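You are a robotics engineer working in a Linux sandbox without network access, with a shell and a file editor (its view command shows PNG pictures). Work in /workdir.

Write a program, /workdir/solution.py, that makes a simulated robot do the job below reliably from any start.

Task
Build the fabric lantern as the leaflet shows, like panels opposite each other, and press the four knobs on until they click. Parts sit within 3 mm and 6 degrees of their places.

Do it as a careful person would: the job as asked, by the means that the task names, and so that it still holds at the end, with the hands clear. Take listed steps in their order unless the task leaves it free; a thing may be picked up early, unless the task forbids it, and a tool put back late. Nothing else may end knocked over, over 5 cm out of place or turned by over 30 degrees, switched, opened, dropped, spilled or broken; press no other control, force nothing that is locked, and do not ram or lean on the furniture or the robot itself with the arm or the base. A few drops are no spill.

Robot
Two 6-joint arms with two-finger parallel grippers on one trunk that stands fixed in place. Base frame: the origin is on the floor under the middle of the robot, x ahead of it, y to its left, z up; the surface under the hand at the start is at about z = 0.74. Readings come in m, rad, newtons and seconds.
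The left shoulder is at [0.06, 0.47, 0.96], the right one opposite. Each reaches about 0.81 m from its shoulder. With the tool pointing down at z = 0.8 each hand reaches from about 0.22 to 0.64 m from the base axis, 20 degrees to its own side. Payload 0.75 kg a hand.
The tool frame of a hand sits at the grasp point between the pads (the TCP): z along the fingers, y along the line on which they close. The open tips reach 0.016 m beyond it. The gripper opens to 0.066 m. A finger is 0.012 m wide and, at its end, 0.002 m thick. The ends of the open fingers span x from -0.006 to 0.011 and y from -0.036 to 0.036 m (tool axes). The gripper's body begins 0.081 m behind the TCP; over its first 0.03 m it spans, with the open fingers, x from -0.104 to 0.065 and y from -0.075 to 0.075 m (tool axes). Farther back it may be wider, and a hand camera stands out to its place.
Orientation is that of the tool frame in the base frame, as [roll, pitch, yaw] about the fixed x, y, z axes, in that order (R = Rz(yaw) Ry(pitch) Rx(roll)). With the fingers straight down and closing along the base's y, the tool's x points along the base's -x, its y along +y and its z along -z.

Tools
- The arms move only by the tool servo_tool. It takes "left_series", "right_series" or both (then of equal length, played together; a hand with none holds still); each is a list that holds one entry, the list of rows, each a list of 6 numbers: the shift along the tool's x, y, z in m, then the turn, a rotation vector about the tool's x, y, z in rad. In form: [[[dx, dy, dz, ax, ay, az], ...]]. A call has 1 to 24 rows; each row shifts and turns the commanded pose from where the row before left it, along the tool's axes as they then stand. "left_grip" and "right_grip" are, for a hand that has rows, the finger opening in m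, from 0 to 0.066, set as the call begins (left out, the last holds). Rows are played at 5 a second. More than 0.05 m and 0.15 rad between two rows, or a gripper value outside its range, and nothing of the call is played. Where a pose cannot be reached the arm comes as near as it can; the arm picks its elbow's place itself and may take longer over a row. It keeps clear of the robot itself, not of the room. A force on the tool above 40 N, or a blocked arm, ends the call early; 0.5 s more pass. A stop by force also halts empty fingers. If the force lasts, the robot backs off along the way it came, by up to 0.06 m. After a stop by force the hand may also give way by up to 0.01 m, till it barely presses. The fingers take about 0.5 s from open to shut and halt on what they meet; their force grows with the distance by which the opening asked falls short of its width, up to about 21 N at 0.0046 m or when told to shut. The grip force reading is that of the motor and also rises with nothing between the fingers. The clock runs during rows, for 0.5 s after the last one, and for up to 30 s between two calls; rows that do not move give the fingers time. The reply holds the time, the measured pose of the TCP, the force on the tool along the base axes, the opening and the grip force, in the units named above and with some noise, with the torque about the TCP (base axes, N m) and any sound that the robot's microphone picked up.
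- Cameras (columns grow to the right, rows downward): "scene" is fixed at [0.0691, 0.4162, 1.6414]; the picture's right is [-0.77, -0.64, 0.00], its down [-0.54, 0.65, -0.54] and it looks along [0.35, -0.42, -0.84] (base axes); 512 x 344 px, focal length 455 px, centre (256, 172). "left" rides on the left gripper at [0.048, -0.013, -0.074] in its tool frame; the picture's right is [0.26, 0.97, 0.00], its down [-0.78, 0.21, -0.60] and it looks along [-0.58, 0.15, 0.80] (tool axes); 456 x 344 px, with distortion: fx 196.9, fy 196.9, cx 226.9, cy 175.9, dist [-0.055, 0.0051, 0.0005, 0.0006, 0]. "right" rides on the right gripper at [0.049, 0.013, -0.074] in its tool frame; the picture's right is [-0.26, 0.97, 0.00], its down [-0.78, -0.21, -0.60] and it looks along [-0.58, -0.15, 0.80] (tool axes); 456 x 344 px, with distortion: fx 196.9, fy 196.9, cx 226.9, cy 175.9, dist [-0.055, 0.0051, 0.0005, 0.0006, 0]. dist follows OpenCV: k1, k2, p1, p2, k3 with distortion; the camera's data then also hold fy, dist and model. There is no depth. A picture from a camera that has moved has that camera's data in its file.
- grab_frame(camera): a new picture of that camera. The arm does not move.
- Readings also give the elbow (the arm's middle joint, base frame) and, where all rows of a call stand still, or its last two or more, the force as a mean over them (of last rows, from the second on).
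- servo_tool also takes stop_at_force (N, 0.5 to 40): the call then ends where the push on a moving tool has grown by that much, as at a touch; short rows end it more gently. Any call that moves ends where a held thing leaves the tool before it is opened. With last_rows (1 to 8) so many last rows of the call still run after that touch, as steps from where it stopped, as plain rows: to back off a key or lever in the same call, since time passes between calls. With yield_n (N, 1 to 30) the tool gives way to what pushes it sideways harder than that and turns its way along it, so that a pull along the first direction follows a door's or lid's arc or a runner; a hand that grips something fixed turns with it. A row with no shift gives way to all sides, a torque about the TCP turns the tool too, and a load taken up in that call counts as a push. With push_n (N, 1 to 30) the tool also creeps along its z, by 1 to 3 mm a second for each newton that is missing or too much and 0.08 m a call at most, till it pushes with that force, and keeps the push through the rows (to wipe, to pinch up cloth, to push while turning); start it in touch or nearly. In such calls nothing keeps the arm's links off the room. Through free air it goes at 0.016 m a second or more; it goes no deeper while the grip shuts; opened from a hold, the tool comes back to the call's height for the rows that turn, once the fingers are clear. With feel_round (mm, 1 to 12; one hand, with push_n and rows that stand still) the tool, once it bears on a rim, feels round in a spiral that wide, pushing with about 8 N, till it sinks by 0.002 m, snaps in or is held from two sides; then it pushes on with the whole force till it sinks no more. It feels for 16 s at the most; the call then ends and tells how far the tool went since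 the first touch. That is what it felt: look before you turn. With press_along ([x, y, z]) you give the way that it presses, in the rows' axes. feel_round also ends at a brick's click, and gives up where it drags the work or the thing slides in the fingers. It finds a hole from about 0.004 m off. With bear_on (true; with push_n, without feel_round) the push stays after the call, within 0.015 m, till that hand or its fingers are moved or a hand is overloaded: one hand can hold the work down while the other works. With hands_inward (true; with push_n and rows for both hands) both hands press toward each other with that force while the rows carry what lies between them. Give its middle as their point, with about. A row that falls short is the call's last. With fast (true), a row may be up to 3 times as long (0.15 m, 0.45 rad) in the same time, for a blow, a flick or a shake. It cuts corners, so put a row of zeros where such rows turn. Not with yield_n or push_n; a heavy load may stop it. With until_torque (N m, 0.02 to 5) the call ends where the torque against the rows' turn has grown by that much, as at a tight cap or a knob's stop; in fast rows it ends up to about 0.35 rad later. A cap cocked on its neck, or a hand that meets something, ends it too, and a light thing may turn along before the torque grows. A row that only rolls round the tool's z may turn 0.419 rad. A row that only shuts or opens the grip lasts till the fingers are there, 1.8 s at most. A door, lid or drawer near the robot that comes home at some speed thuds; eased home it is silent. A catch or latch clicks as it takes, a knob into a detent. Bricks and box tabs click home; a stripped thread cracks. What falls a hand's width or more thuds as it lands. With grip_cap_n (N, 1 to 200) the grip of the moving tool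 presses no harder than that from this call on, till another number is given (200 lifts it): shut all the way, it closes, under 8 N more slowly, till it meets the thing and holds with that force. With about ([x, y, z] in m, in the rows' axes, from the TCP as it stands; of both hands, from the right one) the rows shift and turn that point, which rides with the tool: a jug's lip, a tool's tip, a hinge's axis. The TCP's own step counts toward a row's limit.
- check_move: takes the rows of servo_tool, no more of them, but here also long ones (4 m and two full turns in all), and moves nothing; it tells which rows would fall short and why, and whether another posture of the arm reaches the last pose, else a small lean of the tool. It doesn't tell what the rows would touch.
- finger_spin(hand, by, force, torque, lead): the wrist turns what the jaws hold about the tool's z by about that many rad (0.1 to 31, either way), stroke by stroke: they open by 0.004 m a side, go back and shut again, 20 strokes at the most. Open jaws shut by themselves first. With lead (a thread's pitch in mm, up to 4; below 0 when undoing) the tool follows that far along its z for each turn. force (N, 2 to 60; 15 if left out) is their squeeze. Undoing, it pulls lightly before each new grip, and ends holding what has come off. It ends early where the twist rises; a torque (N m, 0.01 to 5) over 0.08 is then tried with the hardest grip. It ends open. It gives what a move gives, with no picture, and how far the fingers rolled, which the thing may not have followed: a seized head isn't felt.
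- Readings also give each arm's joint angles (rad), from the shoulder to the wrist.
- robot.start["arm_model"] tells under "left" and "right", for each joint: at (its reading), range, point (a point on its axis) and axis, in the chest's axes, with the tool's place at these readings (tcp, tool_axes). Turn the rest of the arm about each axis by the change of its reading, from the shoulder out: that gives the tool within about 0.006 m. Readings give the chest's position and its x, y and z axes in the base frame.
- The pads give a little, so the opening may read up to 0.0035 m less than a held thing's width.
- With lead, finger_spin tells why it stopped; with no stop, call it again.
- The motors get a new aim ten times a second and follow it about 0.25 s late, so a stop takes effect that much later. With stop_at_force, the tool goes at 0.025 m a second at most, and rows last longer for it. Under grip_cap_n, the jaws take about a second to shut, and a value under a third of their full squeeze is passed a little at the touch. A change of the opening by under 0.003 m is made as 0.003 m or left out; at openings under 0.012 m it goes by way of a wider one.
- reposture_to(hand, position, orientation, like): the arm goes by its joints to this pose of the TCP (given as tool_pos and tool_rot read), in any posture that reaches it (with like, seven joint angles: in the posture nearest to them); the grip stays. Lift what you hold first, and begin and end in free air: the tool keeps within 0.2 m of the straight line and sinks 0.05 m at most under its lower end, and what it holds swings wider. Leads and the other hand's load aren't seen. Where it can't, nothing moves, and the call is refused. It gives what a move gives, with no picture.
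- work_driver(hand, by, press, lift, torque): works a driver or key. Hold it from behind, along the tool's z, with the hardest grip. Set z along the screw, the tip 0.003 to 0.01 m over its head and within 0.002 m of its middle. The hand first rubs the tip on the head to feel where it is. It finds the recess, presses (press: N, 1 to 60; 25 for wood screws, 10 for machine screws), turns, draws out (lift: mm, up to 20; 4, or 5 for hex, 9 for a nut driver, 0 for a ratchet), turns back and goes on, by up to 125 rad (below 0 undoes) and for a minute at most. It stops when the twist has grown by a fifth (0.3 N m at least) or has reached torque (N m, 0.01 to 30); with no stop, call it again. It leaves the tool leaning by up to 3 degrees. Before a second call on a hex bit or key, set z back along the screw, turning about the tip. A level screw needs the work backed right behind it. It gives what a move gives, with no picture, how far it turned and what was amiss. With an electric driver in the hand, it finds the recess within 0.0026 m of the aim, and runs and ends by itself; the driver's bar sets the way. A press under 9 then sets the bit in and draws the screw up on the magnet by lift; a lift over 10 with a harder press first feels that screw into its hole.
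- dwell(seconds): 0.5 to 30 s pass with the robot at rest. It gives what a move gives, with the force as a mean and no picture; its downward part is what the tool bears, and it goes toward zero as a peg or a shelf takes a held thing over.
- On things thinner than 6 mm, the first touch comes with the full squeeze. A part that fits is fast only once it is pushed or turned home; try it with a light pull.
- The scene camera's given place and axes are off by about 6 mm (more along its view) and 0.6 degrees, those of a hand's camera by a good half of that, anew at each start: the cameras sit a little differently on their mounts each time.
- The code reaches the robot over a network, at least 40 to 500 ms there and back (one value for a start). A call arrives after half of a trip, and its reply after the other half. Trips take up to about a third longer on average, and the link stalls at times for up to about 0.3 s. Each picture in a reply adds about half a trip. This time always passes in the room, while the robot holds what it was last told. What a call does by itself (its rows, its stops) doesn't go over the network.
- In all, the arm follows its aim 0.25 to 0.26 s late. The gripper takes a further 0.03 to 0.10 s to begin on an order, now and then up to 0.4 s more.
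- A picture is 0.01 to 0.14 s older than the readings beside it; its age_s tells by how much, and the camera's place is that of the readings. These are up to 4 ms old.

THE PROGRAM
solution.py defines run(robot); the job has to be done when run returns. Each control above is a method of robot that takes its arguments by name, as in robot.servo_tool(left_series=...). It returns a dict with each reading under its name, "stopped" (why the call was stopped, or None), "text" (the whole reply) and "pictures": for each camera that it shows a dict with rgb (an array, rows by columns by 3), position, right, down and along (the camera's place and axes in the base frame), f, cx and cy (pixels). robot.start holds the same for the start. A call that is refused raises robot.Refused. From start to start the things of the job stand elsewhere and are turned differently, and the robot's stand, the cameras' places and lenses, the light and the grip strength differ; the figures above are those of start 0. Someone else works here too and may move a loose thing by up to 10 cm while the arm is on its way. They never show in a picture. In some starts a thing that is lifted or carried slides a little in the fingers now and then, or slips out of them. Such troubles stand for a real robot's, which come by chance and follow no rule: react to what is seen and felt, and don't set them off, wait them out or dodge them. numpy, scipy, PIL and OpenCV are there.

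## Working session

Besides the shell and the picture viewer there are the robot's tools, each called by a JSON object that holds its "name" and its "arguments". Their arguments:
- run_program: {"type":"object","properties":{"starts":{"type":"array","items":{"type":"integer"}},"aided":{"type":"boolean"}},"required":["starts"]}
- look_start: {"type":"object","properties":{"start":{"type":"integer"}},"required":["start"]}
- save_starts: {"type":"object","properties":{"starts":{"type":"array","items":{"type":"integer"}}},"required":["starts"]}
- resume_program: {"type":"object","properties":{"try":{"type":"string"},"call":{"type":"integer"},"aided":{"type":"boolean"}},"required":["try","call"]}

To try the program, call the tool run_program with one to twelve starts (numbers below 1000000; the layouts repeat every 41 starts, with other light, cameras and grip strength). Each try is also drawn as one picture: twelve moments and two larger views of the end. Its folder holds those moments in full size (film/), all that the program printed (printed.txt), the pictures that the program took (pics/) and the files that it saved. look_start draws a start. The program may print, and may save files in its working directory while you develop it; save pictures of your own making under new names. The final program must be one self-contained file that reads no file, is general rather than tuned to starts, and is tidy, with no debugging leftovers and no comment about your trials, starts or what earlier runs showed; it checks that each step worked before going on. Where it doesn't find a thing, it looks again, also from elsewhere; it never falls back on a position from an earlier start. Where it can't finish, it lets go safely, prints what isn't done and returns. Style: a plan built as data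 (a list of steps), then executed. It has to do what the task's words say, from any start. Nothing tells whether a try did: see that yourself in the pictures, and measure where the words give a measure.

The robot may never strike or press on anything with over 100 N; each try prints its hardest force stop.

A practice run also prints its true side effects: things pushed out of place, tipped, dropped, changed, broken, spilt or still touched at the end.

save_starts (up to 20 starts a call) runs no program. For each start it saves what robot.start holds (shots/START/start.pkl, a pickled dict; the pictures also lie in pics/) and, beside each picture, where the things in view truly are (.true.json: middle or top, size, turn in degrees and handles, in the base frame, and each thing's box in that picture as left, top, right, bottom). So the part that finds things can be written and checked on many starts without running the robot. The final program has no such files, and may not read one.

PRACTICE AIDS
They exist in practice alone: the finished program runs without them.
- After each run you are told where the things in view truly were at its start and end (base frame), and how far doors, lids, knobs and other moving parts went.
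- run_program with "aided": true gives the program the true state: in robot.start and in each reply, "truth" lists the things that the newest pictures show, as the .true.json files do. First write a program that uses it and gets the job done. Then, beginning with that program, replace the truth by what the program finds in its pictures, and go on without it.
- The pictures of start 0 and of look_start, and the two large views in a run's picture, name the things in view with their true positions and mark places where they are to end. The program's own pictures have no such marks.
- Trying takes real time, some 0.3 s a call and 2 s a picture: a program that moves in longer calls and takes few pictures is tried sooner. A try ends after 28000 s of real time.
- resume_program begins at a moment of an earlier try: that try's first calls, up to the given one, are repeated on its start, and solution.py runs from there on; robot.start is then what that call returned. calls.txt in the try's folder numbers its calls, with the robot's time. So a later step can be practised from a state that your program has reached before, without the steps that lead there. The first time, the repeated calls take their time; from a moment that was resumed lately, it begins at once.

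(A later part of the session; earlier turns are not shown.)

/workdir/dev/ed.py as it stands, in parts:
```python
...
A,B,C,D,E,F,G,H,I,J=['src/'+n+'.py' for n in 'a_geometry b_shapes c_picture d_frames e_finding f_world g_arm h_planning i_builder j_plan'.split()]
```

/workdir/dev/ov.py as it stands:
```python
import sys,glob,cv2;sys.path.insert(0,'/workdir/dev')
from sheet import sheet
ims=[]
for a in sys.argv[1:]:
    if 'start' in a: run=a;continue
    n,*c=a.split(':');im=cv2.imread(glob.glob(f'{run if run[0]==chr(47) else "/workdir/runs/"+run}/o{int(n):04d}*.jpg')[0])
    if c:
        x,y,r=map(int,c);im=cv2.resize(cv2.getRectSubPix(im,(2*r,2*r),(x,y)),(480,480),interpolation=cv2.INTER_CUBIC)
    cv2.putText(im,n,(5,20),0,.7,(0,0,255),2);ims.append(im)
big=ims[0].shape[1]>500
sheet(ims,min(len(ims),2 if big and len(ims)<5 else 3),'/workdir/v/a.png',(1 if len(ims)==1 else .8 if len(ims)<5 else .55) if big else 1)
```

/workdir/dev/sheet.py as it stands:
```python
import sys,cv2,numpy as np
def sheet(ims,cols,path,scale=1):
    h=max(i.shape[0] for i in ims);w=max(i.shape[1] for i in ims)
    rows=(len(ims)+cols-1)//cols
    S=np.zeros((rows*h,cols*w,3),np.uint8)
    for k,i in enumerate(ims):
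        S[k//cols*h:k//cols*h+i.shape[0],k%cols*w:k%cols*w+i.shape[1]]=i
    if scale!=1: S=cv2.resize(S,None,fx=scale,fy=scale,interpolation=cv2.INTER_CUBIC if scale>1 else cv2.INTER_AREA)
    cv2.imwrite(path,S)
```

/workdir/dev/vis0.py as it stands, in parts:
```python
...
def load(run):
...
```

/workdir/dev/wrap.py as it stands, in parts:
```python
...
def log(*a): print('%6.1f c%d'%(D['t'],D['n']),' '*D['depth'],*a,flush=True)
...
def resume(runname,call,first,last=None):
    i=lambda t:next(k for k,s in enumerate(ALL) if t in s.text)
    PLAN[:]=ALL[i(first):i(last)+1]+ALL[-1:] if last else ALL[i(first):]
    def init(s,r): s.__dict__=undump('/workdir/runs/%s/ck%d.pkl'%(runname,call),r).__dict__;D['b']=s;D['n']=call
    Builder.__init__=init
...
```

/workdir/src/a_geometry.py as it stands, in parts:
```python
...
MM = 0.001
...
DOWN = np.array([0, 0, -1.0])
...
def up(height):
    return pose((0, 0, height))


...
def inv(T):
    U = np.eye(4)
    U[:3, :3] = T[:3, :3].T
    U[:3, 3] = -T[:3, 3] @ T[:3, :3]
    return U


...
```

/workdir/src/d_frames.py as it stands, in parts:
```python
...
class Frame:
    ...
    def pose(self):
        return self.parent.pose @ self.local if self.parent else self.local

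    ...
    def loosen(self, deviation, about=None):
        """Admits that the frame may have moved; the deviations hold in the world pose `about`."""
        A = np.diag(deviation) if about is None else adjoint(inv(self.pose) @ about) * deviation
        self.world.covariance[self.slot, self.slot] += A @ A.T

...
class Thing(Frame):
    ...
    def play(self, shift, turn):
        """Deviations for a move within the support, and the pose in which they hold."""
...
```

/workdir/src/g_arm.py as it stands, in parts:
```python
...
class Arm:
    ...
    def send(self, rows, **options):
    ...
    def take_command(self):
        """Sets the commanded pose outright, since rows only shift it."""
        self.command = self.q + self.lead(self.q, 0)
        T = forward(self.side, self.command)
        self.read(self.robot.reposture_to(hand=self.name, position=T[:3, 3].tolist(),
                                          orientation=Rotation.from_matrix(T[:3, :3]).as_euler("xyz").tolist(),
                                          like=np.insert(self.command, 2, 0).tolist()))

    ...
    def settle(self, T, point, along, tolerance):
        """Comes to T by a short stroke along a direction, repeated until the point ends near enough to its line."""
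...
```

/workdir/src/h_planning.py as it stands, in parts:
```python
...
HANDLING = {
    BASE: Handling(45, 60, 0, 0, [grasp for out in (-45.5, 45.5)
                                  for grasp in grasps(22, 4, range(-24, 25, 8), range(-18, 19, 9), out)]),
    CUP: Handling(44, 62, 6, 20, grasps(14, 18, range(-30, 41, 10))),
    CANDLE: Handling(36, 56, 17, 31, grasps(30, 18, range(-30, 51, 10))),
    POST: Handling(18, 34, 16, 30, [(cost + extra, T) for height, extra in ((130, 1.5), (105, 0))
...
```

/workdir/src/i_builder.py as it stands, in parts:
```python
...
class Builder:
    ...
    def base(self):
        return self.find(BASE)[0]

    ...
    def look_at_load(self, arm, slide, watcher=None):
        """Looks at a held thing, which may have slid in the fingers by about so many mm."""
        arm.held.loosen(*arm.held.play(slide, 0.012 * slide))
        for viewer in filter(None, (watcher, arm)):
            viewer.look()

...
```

```bash
cd /workdir && cat src/i_builder.py src/j_plan.py; cat dev/wrap.py dev/build.sh
```

```text
# ------------------------------------------------------------------------------------------------ skills

SITES = [(0.29, -0.07), (0.28, -0.05), (0.31, -0.07), (0.28, -0.03), (0.33, -0.06)]
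LOOSE_KINDS = (CUP, CANDLE, KNOB, TOP)


class Seat:
    """The place of a part on the base: in mm from the base's middle, after so many quarter turns."""

    def __init__(self, kind, place, turns=0):
        self.kind, self.local = kind, turn_z(turns * QUARTER) @ pose(np.array(place) * MM)


class Builder:
    def __init__(self, robot):
        self.world = World()
        self.arms = [Arm(robot, self.world, name) for name in ("left", "right")]
        self.keep_clear, self.whim = [], 0.0
        for arm in self.arms:
            arm.see(robot.start["pictures"][arm.name])
        for arm in self.arms:
            arm.take_command()

    @property
    def base(self):
        return self.find(BASE)[0]

    # Looking

    def view(self, points, worth, distances):
        free = [arm for arm in self.arms if not arm.held]
        arm, q = plan_view(self.world, free, points, worth, distances)
        if arm:
            arm.travel(q)
            arm.look()

    def scan(self):
        """Takes the picture that shows most of the table not seen lately."""
        if self.world.unseen.mean() < 0.04:
            self.world.unseen += 0.3
        unseen = self.world.unseen
        self.view(CELLS, lambda eye: unseen if eye is None else unseen * sharpness(eye, CELLS), (0.25, 0.42))

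    def examine(self, *things):
        """Takes a close picture of the things; of posts and panels, of the sides that are still in doubt."""
        faces = []
        for thing in things:
            if thing.kind in (POST, *PANELS):
                sides = [k for k in range(4) if thing.identified or thing.clues[k % 2] <= thing.clues[k % 2 + 2]]
                faces += [thing.pose @ turn_z(side * QUARTER) @ pose((0.01, 0, height))
                          for side in (sides if thing.kind is POST else (1, 3)) for height in (0.04, 0.08, 0.12)]
            else:
                faces += [pose(point + [0, 0, MM]) @ turn_y(-QUARTER)
                          for point in apply(thing.pose, RANDOM.choice(thing.kind.points, 8))]
        points, normals = np.array(faces)[:, :3, 3], np.array(faces)[:, :3, 0]

        def worth(eye):
            if eye is None:
                return np.ones(len(points))
            return np.clip(0.2 * ((eye - points) * normals).sum(1) / norm(eye - points, axis=1) ** 2, 0, 1) ** 2
        self.view(points, worth, (0.14, 0.3))

    def find(self, kind, count=1):
        """The things of a kind that are not built in, looked for until there are so many."""
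        for attempt in range(30):
            things = [thing for thing in self.world.all(kind) if not thing.seat]
            doubtful = [thing for thing in things if thing.sightings < 2 or thing.misses >= 1 or not thing.identified]
            if len(things) - len(doubtful) >= count and (not doubtful or attempt > 8):
                return [thing for thing in things if thing not in doubtful]
            if doubtful and len(things) >= count:
                self.examine(*doubtful)
            else:
                self.scan()
        raise Trouble(f"no {kind.name} was found")

    def survey(self):
        for _ in range(12):
            if self.world.unseen.mean() > 0.14:
                self.scan()
        for kind, count in {**KIT, POST: 4, RED_PANEL: 2, CREAM_PANEL: 2}.items():
            self.find(kind, count)

    # Handling

    def approach(self, carry):
        """Brings the open fingers around the thing, looking at it on the way."""
        _, thing, arm, grasp, goal = carry
        planned = thing.pose
        arm.other.make_way_for([body for T in stations(planned @ grasp, LIFT) for body in arm.bodies(arm.solve(T))])
        arm.grip(HANDLING[thing.kind].opening * MM)
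        arm.travel(arm.solve(planned @ grasp @ up(-STANDOFF)))
        thing.loosen(*thing.play(0.5, 0.005))
        arm.look()
        if thing not in self.world.things or thing.misses >= 1 or norm((thing.pose - planned)[:3, 3]) > 0.012:
            raise Trouble(f"the {thing.kind.name} is not where it was")
        if norm((inv(thing.pose @ grasp) @ arm.hand.pose)[:2, 3]) > 3 * MM:
            arm.aim(thing.pose @ grasp @ up(-STANDOFF))
            arm.look()
        arm.settle(thing.pose @ grasp, GRIP_POINT, (thing.pose @ grasp)[:3, 2], 1.3 * MM)

    def seize(self, carry):
        _, thing, arm, _, _ = carry
        handling = HANDLING[thing.kind]
        self.approach(carry)
        arm.grip(0)
        if abs(arm.opening / MM + 1 - handling.width) > 2.5:
            self.let_go(arm, handling)
            thing.loosen(*thing.play(5, 0.05))
            thing.misses = 1
            raise Trouble(f"the fingers missed the {thing.kind.name}")
        self.take_hold(carry)

    @staticmethod
    def take_hold(carry):
        """From now on the thing rides on the hand, centred between the fingers and flat against them."""
        _, thing, arm, grasp, _ = carry
        off = twist_of(inv(grasp @ GRIP_POINT) @ inv(thing.pose) @ arm.hand.pose @ GRIP_POINT) * [1, 0, 1, 0.5, 1, 0.5]
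        thing.attach(arm.hand, [0.8 * MM, 0.4 * MM, 0.8 * MM, 0.015, 0.02, 0.02],
                     GRIP_POINT @ inv(grasp @ GRIP_POINT @ nudge(off)), arm.hand.pose @ GRIP_POINT)
        arm.held, arm.held_opening, thing.seat = thing, arm.opening, None

    def pick(self, carry):
        self.seize(carry)
        carry.arm.aim(up(LIFT) @ carry.arm.hand.pose, carry.thing.local, touching=True)

    @staticmethod
    def let_go(arm, handling):
        arm.held = None
        arm.grip(handling.opening * MM)
        arm.aim(arm.hand.pose @ up(-STANDOFF))

    @staticmethod
    def steer(thing, T, touching=False):
        thing.holder.aim(T @ inv(thing.local), thing.local, touching)

    def leave_on_table(self, thing, goal):
        arm = thing.holder
        place = pose((thing.pose - goal)[:3, 3] * [1, 1, 0]) @ goal
        thing.attach(None, spread(0.1, 0.1, 0.001, 0), place)
        thing.loosen(*thing.play(3, 0.04))
        self.let_go(arm, HANDLING[thing.kind])
        arm.look()

    def look_at_load(self, arm, slide, watcher=None):
        """Looks at a held thing, which may have slid in the fingers by about so many mm."""
        arm.held.loosen(*arm.held.play(slide, 0.012 * slide))
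        for viewer in filter(None, (watcher, arm)):
            viewer.look()

    def set_aside(self, thing):
        """Puts a thing on a free spot from which it is easy to take."""
        room = Room(self.world, self.world.bodies(thing) + self.keep_clear, -np.inf)
        tall = Room(self.world, [t.body for t in self.world.all(POST, *PANELS) if t is not thing], -np.inf)
        bare = cv2.erode(np.uint8(self.world.is_table).reshape(GRID.shape[:2]), np.ones((3, 1)), borderValue=0)
        goals = []
        for cell in GRID[bare > 0]:
            body = Body(thing.kind, on_table(*cell[:2], heading(thing.pose)))
            spare, reach = room.clearance(body, 0.05), min(norm((cell - shoulder(side))[:2]) for side in (1, -1))
            if spare > 0.02 and reach < 0.58 and cell[0] > 0.24:
                goals.append((40 * (0.05 - spare) + 30 * (0.1 - tall.clearance(body, 0.1)) + 4 * norm(cell - thing.middle)
                              + 10 * max(reach - 0.5, 0), body.pose))
        goals = sorted(goals, key=lambda goal: goal[0])
        for some in (goals[:6], goals[6::len(goals) // 16 + 1]):
            turned = [(cost, T) for cost, spot in some for T in turnings(thing.kind, spot)]
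            if carry := plan_carry(self.world, thing, turned, LIFT, whim=self.whim):
                break
        else:
            raise Trouble(f"there is no way to move the {thing.kind.name}")
        arm = carry.arm
        self.pick(carry)
        self.carry_over(arm, carry.goal, LIFT)
        self.look_at_load(arm, 2)
        self.steer(thing, up(5 * MM) @ carry.goal)
        self.steer(thing, up(-2 * MM) @ carry.goal, touching=True)
        self.leave_on_table(thing, carry.goal)

    def carry_over(self, arm, goal, hover):
        T = goal @ inv(arm.held.local)
        arm.other.make_way_for([body for S in stations(T, hover) for body in arm.bodies(arm.solve(S))])
        arm.travel(arm.solve(up(hover) @ T))

    # The steps

    def bring_base(self):
        """Slides the base to where both arms reach all of it, with its x axis pointing away from the left arm."""
        sites = [on_table(x, y, np.arctan2(y - shoulder(1)[1], x - shoulder(1)[0])) for x, y in SITES]
        for _ in range(12):
            base = self.base
            for site, turns in itertools.product(sites, range(4)):
                off = twist_of(inv(site) @ base.pose @ turn_z(turns * QUARTER))
                if norm(off[:2]) < 0.012 and abs(off[5]) < 0.12:
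                    base.rename_sides(turn_z(turns * QUARTER))
                    self.keep_clear = [Body(WORK_SPACE, base.pose)]
                    return
            racks = [rack.body for rack in self.world.all(*RIDERS)]
            goals = [(3 * rank + abs(heading(inv(base.pose) @ T)), T) for rank, site in enumerate(sites)
                     for T in turnings(BASE, site) if abs(heading(inv(base.pose) @ T)) < 1.6]
            goals += [(cost + 15, pose(RANDOM.normal(0, 0.03, 3) * [1, 1, 0]) @ between(base.pose, T, RANDOM.uniform(0.3, 0.8)))
                      for cost, T in goals[:2] for _ in range(6)]
            goals = [(cost, T) for cost, T in goals if not any(self.blocks(rack, base, T) for rack in racks)]
            carry = plan_carry(self.world, base, goals, 0, slid=True, whim=self.whim)
            if carry is None:
                raise Trouble("there is no way to slide the base")
            lane = [between(base.pose, carry.goal, share) for share in np.linspace(0, 1, 6)]
            self.keep_clear = [Body(WORK_SPACE, sites[0]), *(Body(BASE, T) for T in lane)]
            if in_way := [thing for thing in self.world.all(*LOOSE_KINDS) if self.blocks(thing.body, base, carry.goal)]:
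                self.set_aside(max(in_way, key=lambda thing: thing.middle[2] + self.whim * RANDOM.random()))
                continue
            carry.arm.other.make_way_for([body for T in lane for body in carry.arm.bodies(carry.arm.solve(T @ carry.grasp))])
            self.seize(carry)
            self.steer(base, up(-MM) @ carry.goal, touching=True)
            self.leave_on_table(base, carry.goal)
        raise Trouble("the base did not come to its place")

    @staticmethod
    def blocks(body, base, goal):
        gaps = [gap(body, Body(BASE, between(base.pose, goal, share)), 0.02) for share in np.linspace(0, 1, 14)]
        return min(gaps) < min(0.014, gaps[0] - 2 * MM)

    def clear_work_space(self):
        for thing in self.world.all(KNOB, TOP):
            if gap(thing.body, self.base.body, 0.1) < (0.055 if thing.kind is KNOB else 0.015):
                self.set_aside(thing)

    def part_in(self, seat):
        return next((thing for thing in self.world.things if thing.seat is seat), None)

    def choose(self, seat):
        """The carry that fills the seat. A post is chosen so that the others fit the remaining corners."""
        things, seats = self.find(seat.kind), [seat]
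        if seat.kind is POST:
            seats += [other for other in POST_SEATS if other is not seat and not self.part_in(other)][:len(things) - 1]
        carries = [[plan_carry(self.world, thing, [(0, T) for T in turnings(seat.kind, self.base.pose @ each.local)],
                               HANDLING[seat.kind].hover * MM, whim=self.whim) for thing in things] for each in seats]
        chosen = linear_sum_assignment([[carry.cost if carry else 1000 for carry in row] for row in carries])[1][0]
        return things[chosen], carries[0][chosen]

    def fit(self, seat):
        """Brings a part to its seat and makes sure that it sits there."""
        for _ in range(3):
            thing, carry = self.choose(seat)
            if carry:
                break
            self.set_aside(thing)
        else:
            raise Trouble(f"there is no way to bring the {seat.kind.name} to its seat")
        arm, base, handling = carry.arm, self.base, HANDLING[seat.kind]
        local = inv(base.pose) @ carry.goal
        self.pick(carry)
        self.carry_over(arm, base.pose @ local, handling.hover * MM)
        watcher = self.post_watcher(arm, base.pose @ local, handling)
        self.insert(thing, base, local, watcher)
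        thing.attach(base, spread(1, 1.5, 0.015, 0.02 * (seat.kind.folds > 0)))
        self.let_go(arm, handling)
        base.loosen(*base.play(0.5, 0.005))
        looks = self.world.looks
        for viewer in filter(None, (watcher, arm)):
            viewer.look()
        if thing.seen <= looks:
            self.examine(thing)
        off = twist_of(inv(local) @ thing.local)
        if thing.seen <= looks or norm(off[:3]) > 3 * MM or norm(off[3:5]) > 0.08:
            raise Trouble(f"the {seat.kind.name} does not sit in its place")
        thing.attach(base, spread(0.3, 0.15, 0.003, 0.025 * (seat.kind is POST) + 0.004), local)
        thing.seat = seat

    def post_watcher(self, arm, goal, handling):
        """Brings the other hand's camera to where it sees the held thing enter from the side."""
        thing, entry = arm.held, up((handling.entry + 3) * MM) @ goal
        foot = thing.kind.points[thing.kind.points[:, 2] < thing.kind.points[:, 2].min() + 0.012]
        points = apply(entry, RANDOM.choice(foot, 40))
        bodies = [body for T in stations(goal @ inv(thing.local), handling.hover * MM)[:3] for body in arm.bodies(arm.solve(T))]

        def worth(eye):
            if eye is None:
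                return np.ones(len(points))
            return np.minimum(norm(unit(eye - points)[:, :2], axis=1), 0.9) / norm(eye - points, axis=1).clip(0.14)
        watcher, q = plan_view(self.world, [arm.other], points, worth, (0.15, 0.42), [*bodies, Body(thing.kind, entry)])
        if watcher and q is not watcher.q:
            watcher.travel(q)
        return watcher

    def insert(self, thing, base, local, watcher):
        """Lowers the held thing to the pose local on the base, in light tries until it enters."""
        arm, handling = thing.holder, HANDLING[thing.kind]

        def hand_at(height):
            return up(height * MM) @ base.pose @ local @ inv(thing.local)

        def look(slide):
            base.loosen(*base.play(0.2, 0.002))
            self.look_at_load(arm, slide, watcher)

        def off():
            return (inv(base.pose @ local) @ thing.pose)[:3, 3] / MM

        look(2)
        for _ in range(10):
            arm.settle(hand_at(handling.hover - 10), thing.local, DOWN, 0.8 * MM)
            look(0.1)
            if norm(off()[:2]) > 1.2:
                continue
            arm.aim(hand_at(handling.entry - 4), thing.local, touching=True)
            if off()[2] < handling.entry - 1.8:
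                break
            arm.aim(hand_at(handling.hover - 6), thing.local, touching=True)
            look(1)
        else:
            raise Trouble(f"the {thing.kind.name} did not enter")
        clicks, correction = arm.clicks, np.zeros(3)
        arm.aim(hand_at(2 if thing.kind is KNOB else -1.5), thing.local, touching=True)
        for force in range(4, 37 if thing.kind is KNOB else 9, 4):
            if arm.clicks > clicks if thing.kind is KNOB else off()[2] < 1:
                break
            arm.push(pose(correction) @ hand_at(off()[2]), force)
            correction += 0.8 * ((hand_at(off()[2]) - arm.hand.pose) @ GRIP_POINT)[:3, 3] * [1, 1, 0]
        if thing.kind is KNOB:
            arm.push(hand_at(off()[2]), 1)

    def recover(self):
        """Frees the hands after a step has failed."""
        for arm in self.arms:
            if arm.held:
                thing = arm.held
                self.let_go(arm, HANDLING[thing.kind])
                self.world.forget(thing)

    def withdraw(self):
        for arm in self.arms:
            arm.park()


# -------------------------------------------------------------------------------------------------- plan

Step = namedtuple("Step", "text action arguments", defaults=[()])
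POST_TOP = BASE_TOP + POST_LENGTH
POST_SEATS = [Seat(POST, (-SOCKET, -SOCKET, BASE_TOP), turns) for turns in (1, 2, 0, 3)]
PLAN = [
    Step("find all parts", Builder.survey),
    Step("lay the base between the arms", Builder.bring_base),
    Step("set the cup into the base", Builder.fit, [Seat(CUP, (0, 0, 18))]),
    Step("set the candle into the cup", Builder.fit, [Seat(CANDLE, (0, 0, 21))]),
    Step("clear the space around the base", Builder.clear_work_space),
    *(Step(f"stand post {number} in its socket", Builder.fit, [seat]) for number, seat in enumerate(POST_SEATS, 1)),
    *(Step(f"slide {kind.name} {number} into the grooves", Builder.fit, [Seat(kind, (0, -SOCKET, BASE_TOP), side)])
      for kind, sides in ((RED_PANEL, (1, 3)), (CREAM_PANEL, (0, 2))) for number, side in enumerate(sides, 1)),
    Step("lay the top frame on the pins", Builder.fit, [Seat(TOP, (0, 0, POST_TOP), 1)]),
    *(Step(f"press knob {turns + 1} on", Builder.fit, [Seat(KNOB, (-SOCKET, -SOCKET, POST_TOP + PLATE), turns)])
      for turns in range(4)),
    Step("take the hands away", Builder.withdraw),
]
ATTEMPTS = 4


def carry_out(builder, step):
    """Tries a step until it works; returns the last trouble if it never does."""
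    for attempt in range(ATTEMPTS):
        builder.whim = attempt
        try:
            builder.recover()
            step.action(builder, *step.arguments)
            return None
        except Trouble as trouble:
            last = trouble
            print(f"{step.text}: {trouble}")
    return last


def run(robot):
    builder = Builder(robot)
    for number, step in enumerate(PLAN):
        if carry_out(builder, step):
            carry_out(builder, PLAN[-1])
            print("Not done: " + "; ".join(left.text for left in PLAN[number:-1]))
            return
    print("The lantern is built.")


# ==== dev wrapper ====
import pickle,sys,time,os,traceback
np.set_printoptions(suppress=True,linewidth=220,precision=1)
D=dict(t=0,n=0,depth=0,rec=[],b=None,pic=0,moves=[],truth=[]);FITS=[]
def log(*a): print('%6.1f c%d'%(D['t'],D['n']),' '*D['depth'],*a,flush=True)
def strip(o): return {k:({h:{a:b for a,b in d.items() if a!='rgb'} for h,d in v.items()} if k=='pictures' and v else v) for k,v in o.items()}
class Rec:
    def __init__(s,robot): s.r=robot;s.start=robot.start;s.Refused=robot.Refused;D['rec'].append(('start',{},robot.start))
    def __getattr__(s,n):
        def f(**k):
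            o=getattr(s.r,n)(**k);D['n']+=1;D['t']=o.get('t',D['t']);D['rec'].append((n,k,strip(o)));D['last']=o
            if o.get('truth'): D['truth']=o['truth']
            for line in o['text'].split('\n'):
                if any(x in line.lower() for x in('click','thud','sound','out of reach','stopped','heard','microphone','left the')): log('TEXT',line[:260])
            if o.get('stopped'): log('STOPPED',o['stopped'])
            return o
        return f
def short(x):
    if isinstance(x,Thing): return x.kind.name+str((x.middle*1e3).round())
    if isinstance(x,Carry): return '%s %s cost %.1f lean %.0f goal %s'%(short(x.thing),x.arm.name,x.cost,180-np.degrees(tilt(x.grasp)),(x.goal[:3,3]*1e3).round())
    if isinstance(x,(Arm,Kind)): return x.name
    if isinstance(x,Seat): return x.kind.name+str(x.local[:3,3]*1e3)
    if isinstance(x,(int,float,str,bool)): return str(x)
    return ''
def trace(c,*names):
    for n in names:
        if not hasattr(c,n): continue
        def mk(n,f,static):
            def g(*a,**k):
                log('>'+n,*[short(x) for x in a]);D['depth']+=1
                try: return f(*a,**k)
                finally: D['depth']-=1
            return staticmethod(g) if static else g
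        setattr(c,n,mk(n,getattr(c,n),isinstance(c.__dict__[n],staticmethod)))
def after(c,n):
    def deco(h):
        f=getattr(c,n)
        setattr(c,n,lambda *a,**k:h(f,*a,**k))
    return deco
def offs():
    if 'ins' not in D: return ''
    th,base,local=D['ins'];return 'OFF %s'%(twist_of(inv(base.pose@local)@th.pose)*1e3)
@after(Builder,'__init__')
def _(f,s,*a): D['b']=s;f(s,*a)
@after(Builder,'insert')
def _(f,s,th,base,local,*a,**k): D['ins']=th,base,local;return f(s,th,base,local,*a,**k)
@after(Builder,'fit')
def _(f,s,*a):
    try: return f(s,*a)
    finally: D.pop('ins',0)
@after(Matcher,'fit')
def _(f,s,*a,**k):
    m=f(s,*a,**k)
    if m: o,ok=s.last;FITS.append((s.kind,m,o,ok*o.weights.sum()/o.weights>.6,s.picture.project(apply(m.pose,o.points))))
    return m
def overlay(rgb,fits,s=2):
    im=cv2.resize((255*(rgb[...,::-1]/255.)**.75).astype('u1'),None,fx=s,fy=s,interpolation=cv2.INTER_CUBIC)
    for k,m,o,f,px in fits:
        for u,ok,mat in zip(px,f,o.materials):
            cv2.circle(im,tuple(int(round(x)) for x in((u+.5)*s-.5)),1,((255,255,0) if mat==LIGHT else (0,255,0)) if ok else (255,0,255),-1)
        cv2.putText(im,'%s %.2f'%(k.name[:3],m.quality),tuple(int(x) for x in px.mean(0)*s),0,.45,(0,255,255))
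    return im
@after(World,'track')
def _(f,s,arm,p,th):
    n=len(FITS);f(s,arm,p,th)
    if FITS[n:]:
        best=max(FITS[n:],key=lambda x:x[1].quality);D['shown'].append(best)
        D['q'].append('%s%s%s:%s'%('*'*bool(th.holder),th.kind.name[:3] if 'rack' not in th.kind.name else 'RK','' if th.seen==s.looks else '!','/'.join('%.0f'%(100*x[1].quality) for x in FITS[n:])))
@after(World,'admit')
def _(f,s,*a):
    n=len(s.things);r=f(s,*a)
    if r: log('FOUND',short(s.things[n]),'tilt %.0f'%np.degrees(tilt(s.things[n].pose)));D['shown'].append(FITS[-1])
    return r
@after(Arm,'see')
def _(f,s,d):
    FITS.clear();D['q']=[];D['shown']=[];f(s,d)
    log('look',s.name[0],offs(),' '.join(D['q']))
    if not D.get('quiet'): cv2.imwrite('o%04d%s.jpg'%(D['n'],s.name[0]),overlay(d['rgb'],D['shown']),[1,88])
@after(Arm,'send')
def _(f,s,rows,**k):
    q0=s.q
    try: f(s,rows,**k)
    finally:
        o=D['last'];log('move',s.name[0],len(rows),(s.hand.pose@GRIP_POINT)[:3,3]*1e3,'F',np.array(o[s.name+'_wrist_force']),'open %.1f'%(s.opening*1e3),offs() if s.held else '')
@after(Arm,'drive')
def _(f,s,corners,pace,learning):
    st=([s.q]+list(corners))[-2];f(s,corners,pace,learning)
    D['moves'].append((s.side,st,corners[-1],s.command,s.q,learning==0,pace,s.held and s.held.kind.name,D['n'],s.way,learning))
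trace(Builder,'scan','examine','survey','seize','let_go','set_aside','carry_over','bring_base','clear_work_space','fit','insert','press','withdraw','post_watcher')
trace(Arm,'park','push','take_command','drop');trace(World,'forget')
def shared():
    S={k:v for k,v in globals().items() if isinstance(v,(Kind,type)) and getattr(v,'__module__',None)==Kind.__module__}
    S.update({'seat %s %s'%(a.kind.name,(a.local.round(3)+0.).tolist()):a for st in ALL for a in st.arguments if isinstance(a,Seat)});return S
def dump(b,name):
    ids={id(v):k for k,v in shared().items()};ids[id(b.world.templates)]='templates'
    class P(pickle.Pickler):
        def persistent_id(s,o):
            if isinstance(o,Rec): return 'robot'
            if isinstance(o,np.ndarray) and o.dtype==np.float32 and o.size>1e5: return 'none'
            return ids.get(id(o))
    P(open(name,'wb')).dump(b)
def undump(name,robot):
    S=shared();S.update(robot=robot,none=None,templates=World().templates)
    class U(pickle.Unpickler):
        def persistent_load(s,k): return S[k]
    D['b']=U(open(name,'rb')).load();return D['b']
ALL=list(PLAN);_co=carry_out
def carry_out(b,step):
    log('=====',step.text);dump(b,'ck%d.pkl'%D['n']);return _co(b,step)
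def resume(runname,call,first,last=None):
    i=lambda t:next(k for k,s in enumerate(ALL) if t in s.text)
    PLAN[:]=ALL[i(first):i(last)+1]+ALL[-1:] if last else ALL[i(first):]
    def init(s,r): s.__dict__=undump('/workdir/runs/%s/ck%d.pkl'%(runname,call),r).__dict__;D['b']=s;D['n']=call
    Builder.__init__=init
_run=run
def run(robot):
    out=sys.stdout;sys.stdout=open('log.txt','w');t=time.time()
    try: _run(Rec(robot))
    except Exception: traceback.print_exc(file=sys.stdout)
    finally:
        log('real %.0f cpu %.0f'%(time.time()-t,time.process_time()));pickle.dump((D['rec'],D['moves']),open('rec2.pkl','wb'));sys.stdout=out
#!/bin/sh
# build.sh [final | python snippet to append]
cd /workdir
if [ "$1" = final ]; then cat src/*.py | grep -v 'self.last = ' > solution.py; else { cat src/*.py; } | sed 's/Builder\.\([a-z_]*\)\([,)]\)/(lambda *a: Builder.\1(*a))\2/' > solution.py; cat dev/wrap.py >> solution.py; echo "$1" >> solution.py; fi
python -c "import solution" && wc -l solution.py
```

```bash
cd /workdir && cat > dev/x20.py <<'EOF'
resume('019_start2',209,'post 3','post 3')
def xinsert(self,thing,base,local,watcher):
    D['ins']=thing,base,local
    arm,h=thing.holder,HANDLING[thing.kind]
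    def hand_at(height,o=(0,0)): return up(height*MM)@base.pose@local@pose((o[0]*MM,o[1]*MM,0))@inv(thing.local)
    def look(slide):
        base.loosen(*base.play(0.2,0.002));self.look_at_load(arm,slide,watcher)
    def off(): return (inv(base.pose@local)@thing.pose)[:3,3]/MM
    look(2)
    for o in [(2.5,0),(0,2.5),(-2.5,0),(0,-2.5)]:
        log('TRY',o)
        arm.settle(hand_at(h.hover-10,o),thing.local,DOWN,0.8*MM);look(.1)
        arm.send([[0.]*6]*2,push_n=6,feel_round=5,press_along=(-arm.reading[2,:3]).tolist())
        log('REPLY',D['last']['text'][:700].replace('\n',' | '))
        base.loosen(*base.play(2,.02));look(2)
        arm.send([[*(arm.reading[2,:3]*.006),0,0,0]]*6+[[0.]*6])
        arm.take_command();look(2)
    raise SystemError
Builder.insert=xinsert
EOF
dev/build.sh "$(cat dev/x20.py)"; cat dev/ins.sh dev/lg.sh dev/ed.py
```

```text
1915 solution.py
#!/bin/sh
# compact insertion log
/workdir/dev/lg.sh $1 $2 $3 400 | python -c "
import sys,re
for l in sys.stdin:
    l=l.strip()
    if '>' in l: print(l[:110]);continue
    if ' look ' in l:
        w=l.split(']');l=(w[0]+']' if len(w)>1 else ' '.join(l.split()[:3]))+' '+' '.join(x for x in w[-1].split() if x[0]=='*' or x[:3] in '${4:-bas}'.split(','))
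    l=re.sub(r'move (.) (\d+) \[.*?\]',r'm\1',l).replace('look ','L').replace('OFF ','').replace('open ','')
    l=re.sub(r'F \[(.*?)\]',lambda m:'F'+','.join('%.0f'%float(x) for x in m[1].split()),l)
    l=re.sub(r'\[(\S+ \S+ \S+) (\S+ \S+ \S+?) ?\]',lambda m:m[1]+' |'+','.join('%.0f'%float(x) for x in m[2].split()),l)
    print(l[:150])
"
#!/bin/sh
awk -v a=$2 -v b=$3 '{n=substr($2,2)+0; if(n>=a&&n<=b) print}' /workdir/runs/$1/log.txt | sed 's/^ *[0-9.]* //; s/  */ /g; s/\[ /[/g; s/\. / /g' | cut -c1-${4:-190}
def sub(f,a,b,end=None):
    f='/workdir/'+f;s=open(f).read();assert s.count(a)==1,(s.count(a),a);i=s.index(a);j=(len(s) if end=='EOF' else s.index(end,i+1)) if end else i+len(a)
    open(f,'w').write(s[:i]+b+s[j:])
A,B,C,D,E,F,G,H,I,J=['src/'+n+'.py' for n in 'a_geometry b_shapes c_picture d_frames e_finding f_world g_arm h_planning i_builder j_plan'.split()]
```

{"name": "resume_program", "arguments": {"try": "019_start2", "call": 209, "aided": true}}

```text
start 2: the program ran to its end; ended at 594 s after 63 calls; force stops 0; side effects: lantern post1 is still touched; picture: runs/020_start2/film.png
truly, at the start (base frame, m): lantern base middle [0.439, -0.079, 0.752], turned -96.0 degrees; brass candle cup middle [0.335, -0.245, 0.75], turned -40.0 degrees; battery candle middle [0.463, 0.061, 0.769], turned -67.0 degrees; grooved post middle [0.492, 0.34, 0.835], turned 175.0 degrees; red lantern panel middle [0.505, -0.264, 0.815], turned -23.0 degrees; grooved post middle [0.487, 0.288, 0.835], turned 85.0 degrees; cream lantern panel middle [0.489, -0.302, 0.815], turned -23.0 degrees; grooved post middle [0.483, 0.236, 0.835], turned 85.0 degrees; red lantern panel middle [0.471, -0.347, 0.815], turned -23.0 degrees; grooved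 post middle [0.479, 0.185, 0.835], turned 175.0 degrees; cream lantern panel middle [0.45, -0.397, 0.815], turned -23.0 degrees; lantern top frame middle [0.343, 0.265, 0.768], turned 98.0 degrees; red knob middle [0.268, -0.088, 0.749], turned 69.0 degrees; red knob middle [0.33, 0.008, 0.749], turned 72.0 degrees; red knob middle [0.304, 0.06, 0.749], turned 112.0 degrees; red knob middle [0.417, 0.127, 0.749], turned -89.0 degrees
truly, at the end (base frame, m): lantern base middle [0.293, -0.075, 0.752], turned -68.0 degrees; brass candle cup middle [0.293, -0.076, 0.767], turned -35.0 degrees; battery candle middle [0.294, -0.076, 0.79], turned -75.0 degrees; red lantern panel middle [0.505, -0.264, 0.815], turned -23.0 degrees; grooved post middle [0.221, -0.043, 0.869], turned -69.0 degrees; cream lantern panel middle [0.489, -0.302, 0.815], turned -23.0 degrees; grooved post middle [0.265, -0.14, 0.835], turned 22.0 degrees; red lantern panel middle [0.471, -0.347, 0.815], turned -23.0 degrees; grooved post middle [0.358, -0.104, 0.835], turned 111.0 degrees; cream lantern panel middle [0.45, -0.397, 0.815], turned -23.0 degrees; lantern top frame middle [0.343, 0.265, 0.768], turned 98.0 degrees; red knob middle [0.293, -0.336, 0.749], turned 109.0 degrees; red knob middle [0.32, 0.136, 0.749], turned 72.0 degrees; red knob middle [0.445, 0.061, 0.749], turned 132.0 degrees; red knob middle [0.417, 0.127, 0.749], turned -89.0 degrees; panel block middle [0.479, -0.327, 0.752], turned -113.0 degrees
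```

```bash
cd /workdir && ls -t runs | head -2; cut -c1-420 runs/020_start2/log.txt | tail -70
```

```text
020_start2
019_start0
 507.5 c240   move l 7 [231.8 -45.1 886.8] F [0.5 1.7 2.4] open 17.1 OFF [ 0.6  3.1 20.4  5.  -0.4 -1. ]
 507.5 c241   look r OFF [ 1.2  3.1 20.5  5.5 -3.8 -1. ] pos:95 pos:95 bas:96 *pos:87 top:100 can:86 cup:92 kno:75/100
 507.5 c242   look l OFF [  2.5   3.7  20.7   9.9 -25.1  -0.4] *pos:68/68 pos:88 bas:91 RK!:66 red!:79/82 cre:86 can!:87 cup:94 kno:95
 526.3 c243   move l 2 [230.8 -46.7 879.1] F [ 6.3 -9.5  8.4] open 17.1 OFF [  6.2   2.1  13.5  10.4 -44.2  -5.4]
 526.3 c243   REPLY t: 526.3 | left_tool_pos: [0.2286, -0.0545, 0.8952] | left_tool_rot: [-3.098, 0.114, 2.002] | left_wrist_force: [6.3, -9.5, 8.4] | left_mean force: [0.56, -0.66, 8.38] | left_torque: [0.05, -0.16, -0.13] | left_opening: 0.0171 | left_grasp_force: 33.5 | left_joint angles: [1.248, 0.677, 0.0, 1.105, 0.033, 1.243, 0.096] | left_elbow: [0.134, 0.2478, 1.157] | right_tool_pos: [0.3095, -0.1791, 0.9168
 526.3 c244   look r OFF [ 2.4  2.1 16.3 11.1 -3.5 -4.1] pos:97 pos:90 bas:100 *pos:89 top:100 can:93 cup:86 kno:100
 526.3 c245   look l OFF [  2.6   2.4  16.4  12.7 -12.4  -3.5] *pos:66/70 pos:81 bas:87 red!:80/75 cre:96 can!:87 cup:94 kno:95
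 529.8 c246   move l 7 [220.7 -40.9 895.2] F [ 0.1  2.7 -4.1] open 17.1 OFF [-10.9  -4.8  32.4  13.6  38.2  -8.2]
 529.8 c246   >take_command left
 530.9 c248   look r OFF [-6.8 -5.5 31.7 11.  -1.9 -7.2] pos:95 pos:92 bas:94 *pos:92 top:100 can:91 cup:86 kno:88
 530.9 c249   look l OFF [ -6.2  -5.   32.1  14.2 -16.5  -7.8] *pos:72/66 pos:86 bas:93 red!:73/68 cre:90 cup:94 kno!:100 kno:100
 530.9 c249   TRY (-2.5, 0)
 534.5 c250   move l 7 [227.6 -42.3 883.2] F [-0.2 -1.7  2.6] open 17.1 OFF [-3.3 -0.4 20.3 -1.   3.3 -3.5]
 536.9 c251   move l 7 [226.7 -40.2 879.9] F [-3.8 10.2  0.1] open 17.1 OFF [-6.  -0.5 17.  -0.8  6.7 -3.8]
 539.3 c252   move l 8 [228.8 -43.8 884.9] F [ 0.8 -0.7  3.4] open 17.1 OFF [-1.2  0.3 22.   0.6 -0.6  2.3]
 541.5 c253   move l 7 [228.2 -42.7 883.4] F [ 0.9 -1.2  2.9] open 17.1 OFF [-2.3  0.2 20.5  1.2 -0.7  3. ]
 541.5 c254   look r OFF [-2.4  0.1 20.6  1.  -0.8  3.2] pos:95 pos:92 bas:100 *pos:91 top:100 can:91 cup:87 kno:100
 541.5 c255   look l OFF [-2.9  0.4 20.4  1.3  0.   3.1] *pos:67/64 pos:90 bas:85 RK!:56 red!:79/76 cre:94 cup:93 kno:100
 561.7 c256   move l 2 [232.1 -50.2 861.3] F [ 1.9 -6.1 11.9] open 17.1 OFF [  7.2   0.7  -1.5  -1.3 -13.2 -18.7]
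 561.7 c256   REPLY t: 561.7 | left_tool_pos: [0.2305, -0.0589, 0.8772] | left_tool_rot: [-3.084, 0.054, 1.984] | left_wrist_force: [1.9, -6.1, 11.9] | left_mean force: [0.56, -0.41, 8.05] | left_torque: [0.36, 0.05, -0.03] | left_opening: 0.0171 | left_grasp_force: 33.1 | left_joint angles: [1.241, 0.761, 0.0, 1.011, 0.054, 1.311, 0.068] | left_elbow: [0.141, 0.2339, 1.1361] | right_tool_pos: [0.3094, -0.179, 0.9165
 561.7 c257   look r OFF [  4.8   0.8   0.8  -0.3   8.1 -16.7] pos:96 pos:98 bas:100 *pos:75/79 top:100 can:97 cup:86 kno:89
 561.7 c258   look l OFF [  0.5   0.5   1.   -8.4  51.8 -18.6] *pos:69/66 pos:92 bas:90 RK!:79 red!:75/65 cre:91 cup:87 kno:100
 565.2 c259   move l 7 [230.3 -43.  873.4] F [ 0.6 -0.5 -5.1] open 17.1 OFF [-10.9   1.4  13.3  -5.2  94.9 -18.3]
 565.2 c259   >take_command left
 566.2 c261   look r OFF [ -1.    0.4  12.1 -12.3  -0.4 -16.8] pos:98 pos:88 bas:81 *pos:79/80 top:100 can:97 cup:86 kno:100
 566.2 c262   look l OFF [ -0.5   0.9  12.2 -11.2  -8.9 -16. ] *pos:77/69 pos:91 bas:86 RK!:95 red!:76/68 cre:92 cup!:86 kno:95
 566.2 c262   TRY (0, -2.5)
 569.9 c263   move l 8 [226.9 -45.8 880. ] F [ 1.1 -1.5  3.1] open 17.1 OFF [ 0.  -2.1 19.4  1.8 -0.6 -1.4]
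 569.9 c264   look r OFF [ 0.2 -2.3 19.3  1.2 -1.1 -1.2] pos:95 pos:92 bas:91 *pos:84 top:100 can:94 cup:87 kno:78/100
 569.9 c265   look l OFF [-0.4 -2.1 19.1  1.6 -0.6 -1. ] *pos:62/68 pos:92 bas:79/84 RK!:80 red!:73/67 cre:100 cup:92 kno:90
 588.8 c266   move l 2 [227.5 -48.1 874.1] F [  5.2 -10.9   9.7] open 17.1 OFF [  4.3  -2.3  13.5   2.3 -20.9  -8. ]
 588.8 c266   REPLY t: 588.8 | left_tool_pos: [0.2257, -0.0575, 0.8897] | left_tool_rot: [-3.101, 0.023, 1.99] | left_wrist_force: [5.2, -10.9, 9.7] | left_mean force: [0.23, -0.59, 8.54] | left_torque: [0.05, -0.03, -0.12] | left_opening: 0.0171 | left_grasp_force: 33.2 | left_joint angles: [1.253, 0.768, 0.0, 0.955, 0.038, 1.395, 0.094] | left_elbow: [0.1377, 0.2311, 1.134] | right_tool_pos: [0.3093, -0.1789, 0.916
 588.8 c267   look r OFF [ 3.2 -2.6 16.3  1.6 -9.2 -5.8] pos:96 pos:97 bas:100 *pos:85 top:100 can:100 cup:87 kno:89
 588.8 c268   look l OFF [ 1.  -2.5 16.5 -0.9 10.  -8.7] *pos:72/40 pos:90 bas:81 red:80 cre:95 cup:86 kno:100
 592.2 c269   move l 7 [222.  -41.  891.4] F [-1.7  3.9 -3.5] open 17.1 OFF [-11.9  -4.8  33.6   2.4  56.5 -12.6]
 592.2 c269   >take_command left
 593.2 c271   look r OFF [-10.1  -5.3  33.7   0.   32.6 -11.8] pos:96 pos:90 bas:95 *pos:92 top:100 can:99 cup:84 kno:89
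 593.2 c272   look l OFF [ -9.9  -5.   33.9   1.1  28.3 -11.8] *pos:71/65 pos:89 bas:85 red!:73/72 cre:96 kno:100 kno:100 kno:100
Traceback (most recent call last):
  File "solution.py", line 1893, in run
    try: _run(Rec(robot))
         ~~~~^^^^^^^^^^^^
  File "solution.py", line 1769, in run
    if carry_out(builder, step):
       ~~~~~~~~~^^^^^^^^^^^^^^^
  File "solution.py", line 1884, in carry_out
    log('=====',step.text);dump(b,'ck%d.pkl'%D['n']);return _co(b,step)
                                                            ~~~^^^^^^^^
  File "solution.py", line 1758, in carry_out
    step.action(builder, *step.arguments)
    ~~~~~~~~~~~^^^^^^^^^^^^^^^^^^^^^^^^^^
  File "solution.py", line 1741, in <lambda>
    *(Step(f"stand post {number} in its socket", (lambda *a: Builder.fit(*a)), [seat]) for number, seat in enumerate(POST_SEATS, 1)),
                                                             ~~~~~~~~~~~^^^^
  File "solution.py", line 1806, in g
    try: return f(*a,**k)
                ~^^^^^^^^
  File "solution.py", line 1813, in <lambda>
    setattr(c,n,lambda *a,**k:h(f,*a,**k))
                              ~^^^^^^^^^^
  File "solution.py", line 1824, in _
    try: return f(s,*a)
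                ~^^^^^^
  File "solution.py", line 1649, in fit
    self.insert(thing, base, local, watcher)
    ~~~~~~~~~~~^^^^^^^^^^^^^^^^^^^^^^^^^^^^^
  File "solution.py", line 1914, in xinsert
    raise SystemError
SystemError
 593.2 c272  real 319 cpu 8
```

```bash
cd /workdir && dev/ins.sh 020_start2 220 236 | cut -c1-130; python - <<'EOF'
import pickle
rec,_=pickle.load(open('runs/020_start2/rec2.pkl','rb'))
for i,(n,k,o) in enumerate(rec):
    if 'feel_round' in k:
        print(i+209,o['stopped'],[l for l in o['text'].split('\n') if not l.startswith(('left_','right_','chest','t:'))][:3], [x for x in o if not x.startswith(('left_','right_'))])
EOF
python dev/ov.py 020_start2 242 241 245 244
```

```text
c220 mr F1,0,-3 61.9
c222 ml F-3,13,-1 17.1
c222 >post_watcher left
c223 mr F-6,-4,2 61.9
c224 Lr 2.7 -2.2 31.2 |6,-2,-4 bas:100 *pos:92
c225 Ll 2.1 -1.9 31.5 |9,-5,-4 *pos:76/77 bas:92
c225 TRY (2.5, 0)
c226 ml F1,-0,3 17.1 3.3 1.8 19.8 |4,1,3
c227 ml F0,0,3 17.1 2.5 0.1 19.7 |-2,3,0
c228 Lr 2.3 0.1 19.8 |-2,3,0 bas:100 *pos:92
c229 Ll 1.4 0.6 19.5 |-2,6,1 *pos:75/69 bas:88
c230 ml F5,-9,11 17.1 6 -0.8 13.1 |1,-18,-2
c230 REPLY t: 492.7 | left_tool_pos: [0.2273, -0.0565, 0.8985] | left_tool_rot: [-3.094, 0.128, 2.007] | left_wrist_force: [5.3, -
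c231 Lr 2.2 -0.9 16.1 |3,23,1 bas:90 *pos:89
c232 Ll 2.3 -0.7 16 |6,11,-3 *pos:77/76 bas:92
c233 ml F-1,3,-4 17.1 -11.7 -6.8 31.3 |6,62,-10
c233 >take_command left
c235 Lr -9.1 -6.6 28.4 |6,25,-10 bas:94 *pos:91
c236 Ll -12 -6.7 28.5 |5,31,-10 *pos!:56/68 bas:87
c236 TRY (0, 2.5)
230 None ["left joints allow a turn about the tool's z of: [3.142, -2.793]", 'the left tool went since the first touch: [-0.0013, -0.0009, -0.0029]'] ['stopped', 'text', 't', "left joints allow a turn about the tool's z of", 'the left tool went since the first touch', 'chest position', 'chest axes', 'truth', 'pictures']
243 None ["left joints allow a turn about the tool's z of: [3.142, -2.967]", 'the left tool went since the first touch: [-0.0011, -0.0009, -0.0028]'] ['stopped', 'text', 't', "left joints allow a turn about the tool's z of", 'the left tool went since the first touch', 'chest position', 'chest axes', 'truth', 'pictures']
256 None ["left joints allow a turn about the tool's z of: [3.142, -2.967]", 'the left tool went since the first touch: [0.0037, -0.0062, -0.0018]'] ['stopped', 'text', 't', "left joints allow a turn about the tool's z of", 'the left tool went since the first touch', 'chest position', 'chest axes', 'truth', 'pictures']
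266 None ["left joints allow a turn about the tool's z of: [3.142, -2.967]", 'the left tool went since the first touch: [0.0004, -0.0012, -0.0028]'] ['stopped', 'text', 't', "left joints allow a turn about the tool's z of", 'the left tool went since the first touch', 'chest position', 'chest axes', 'truth', 'pictures']
```

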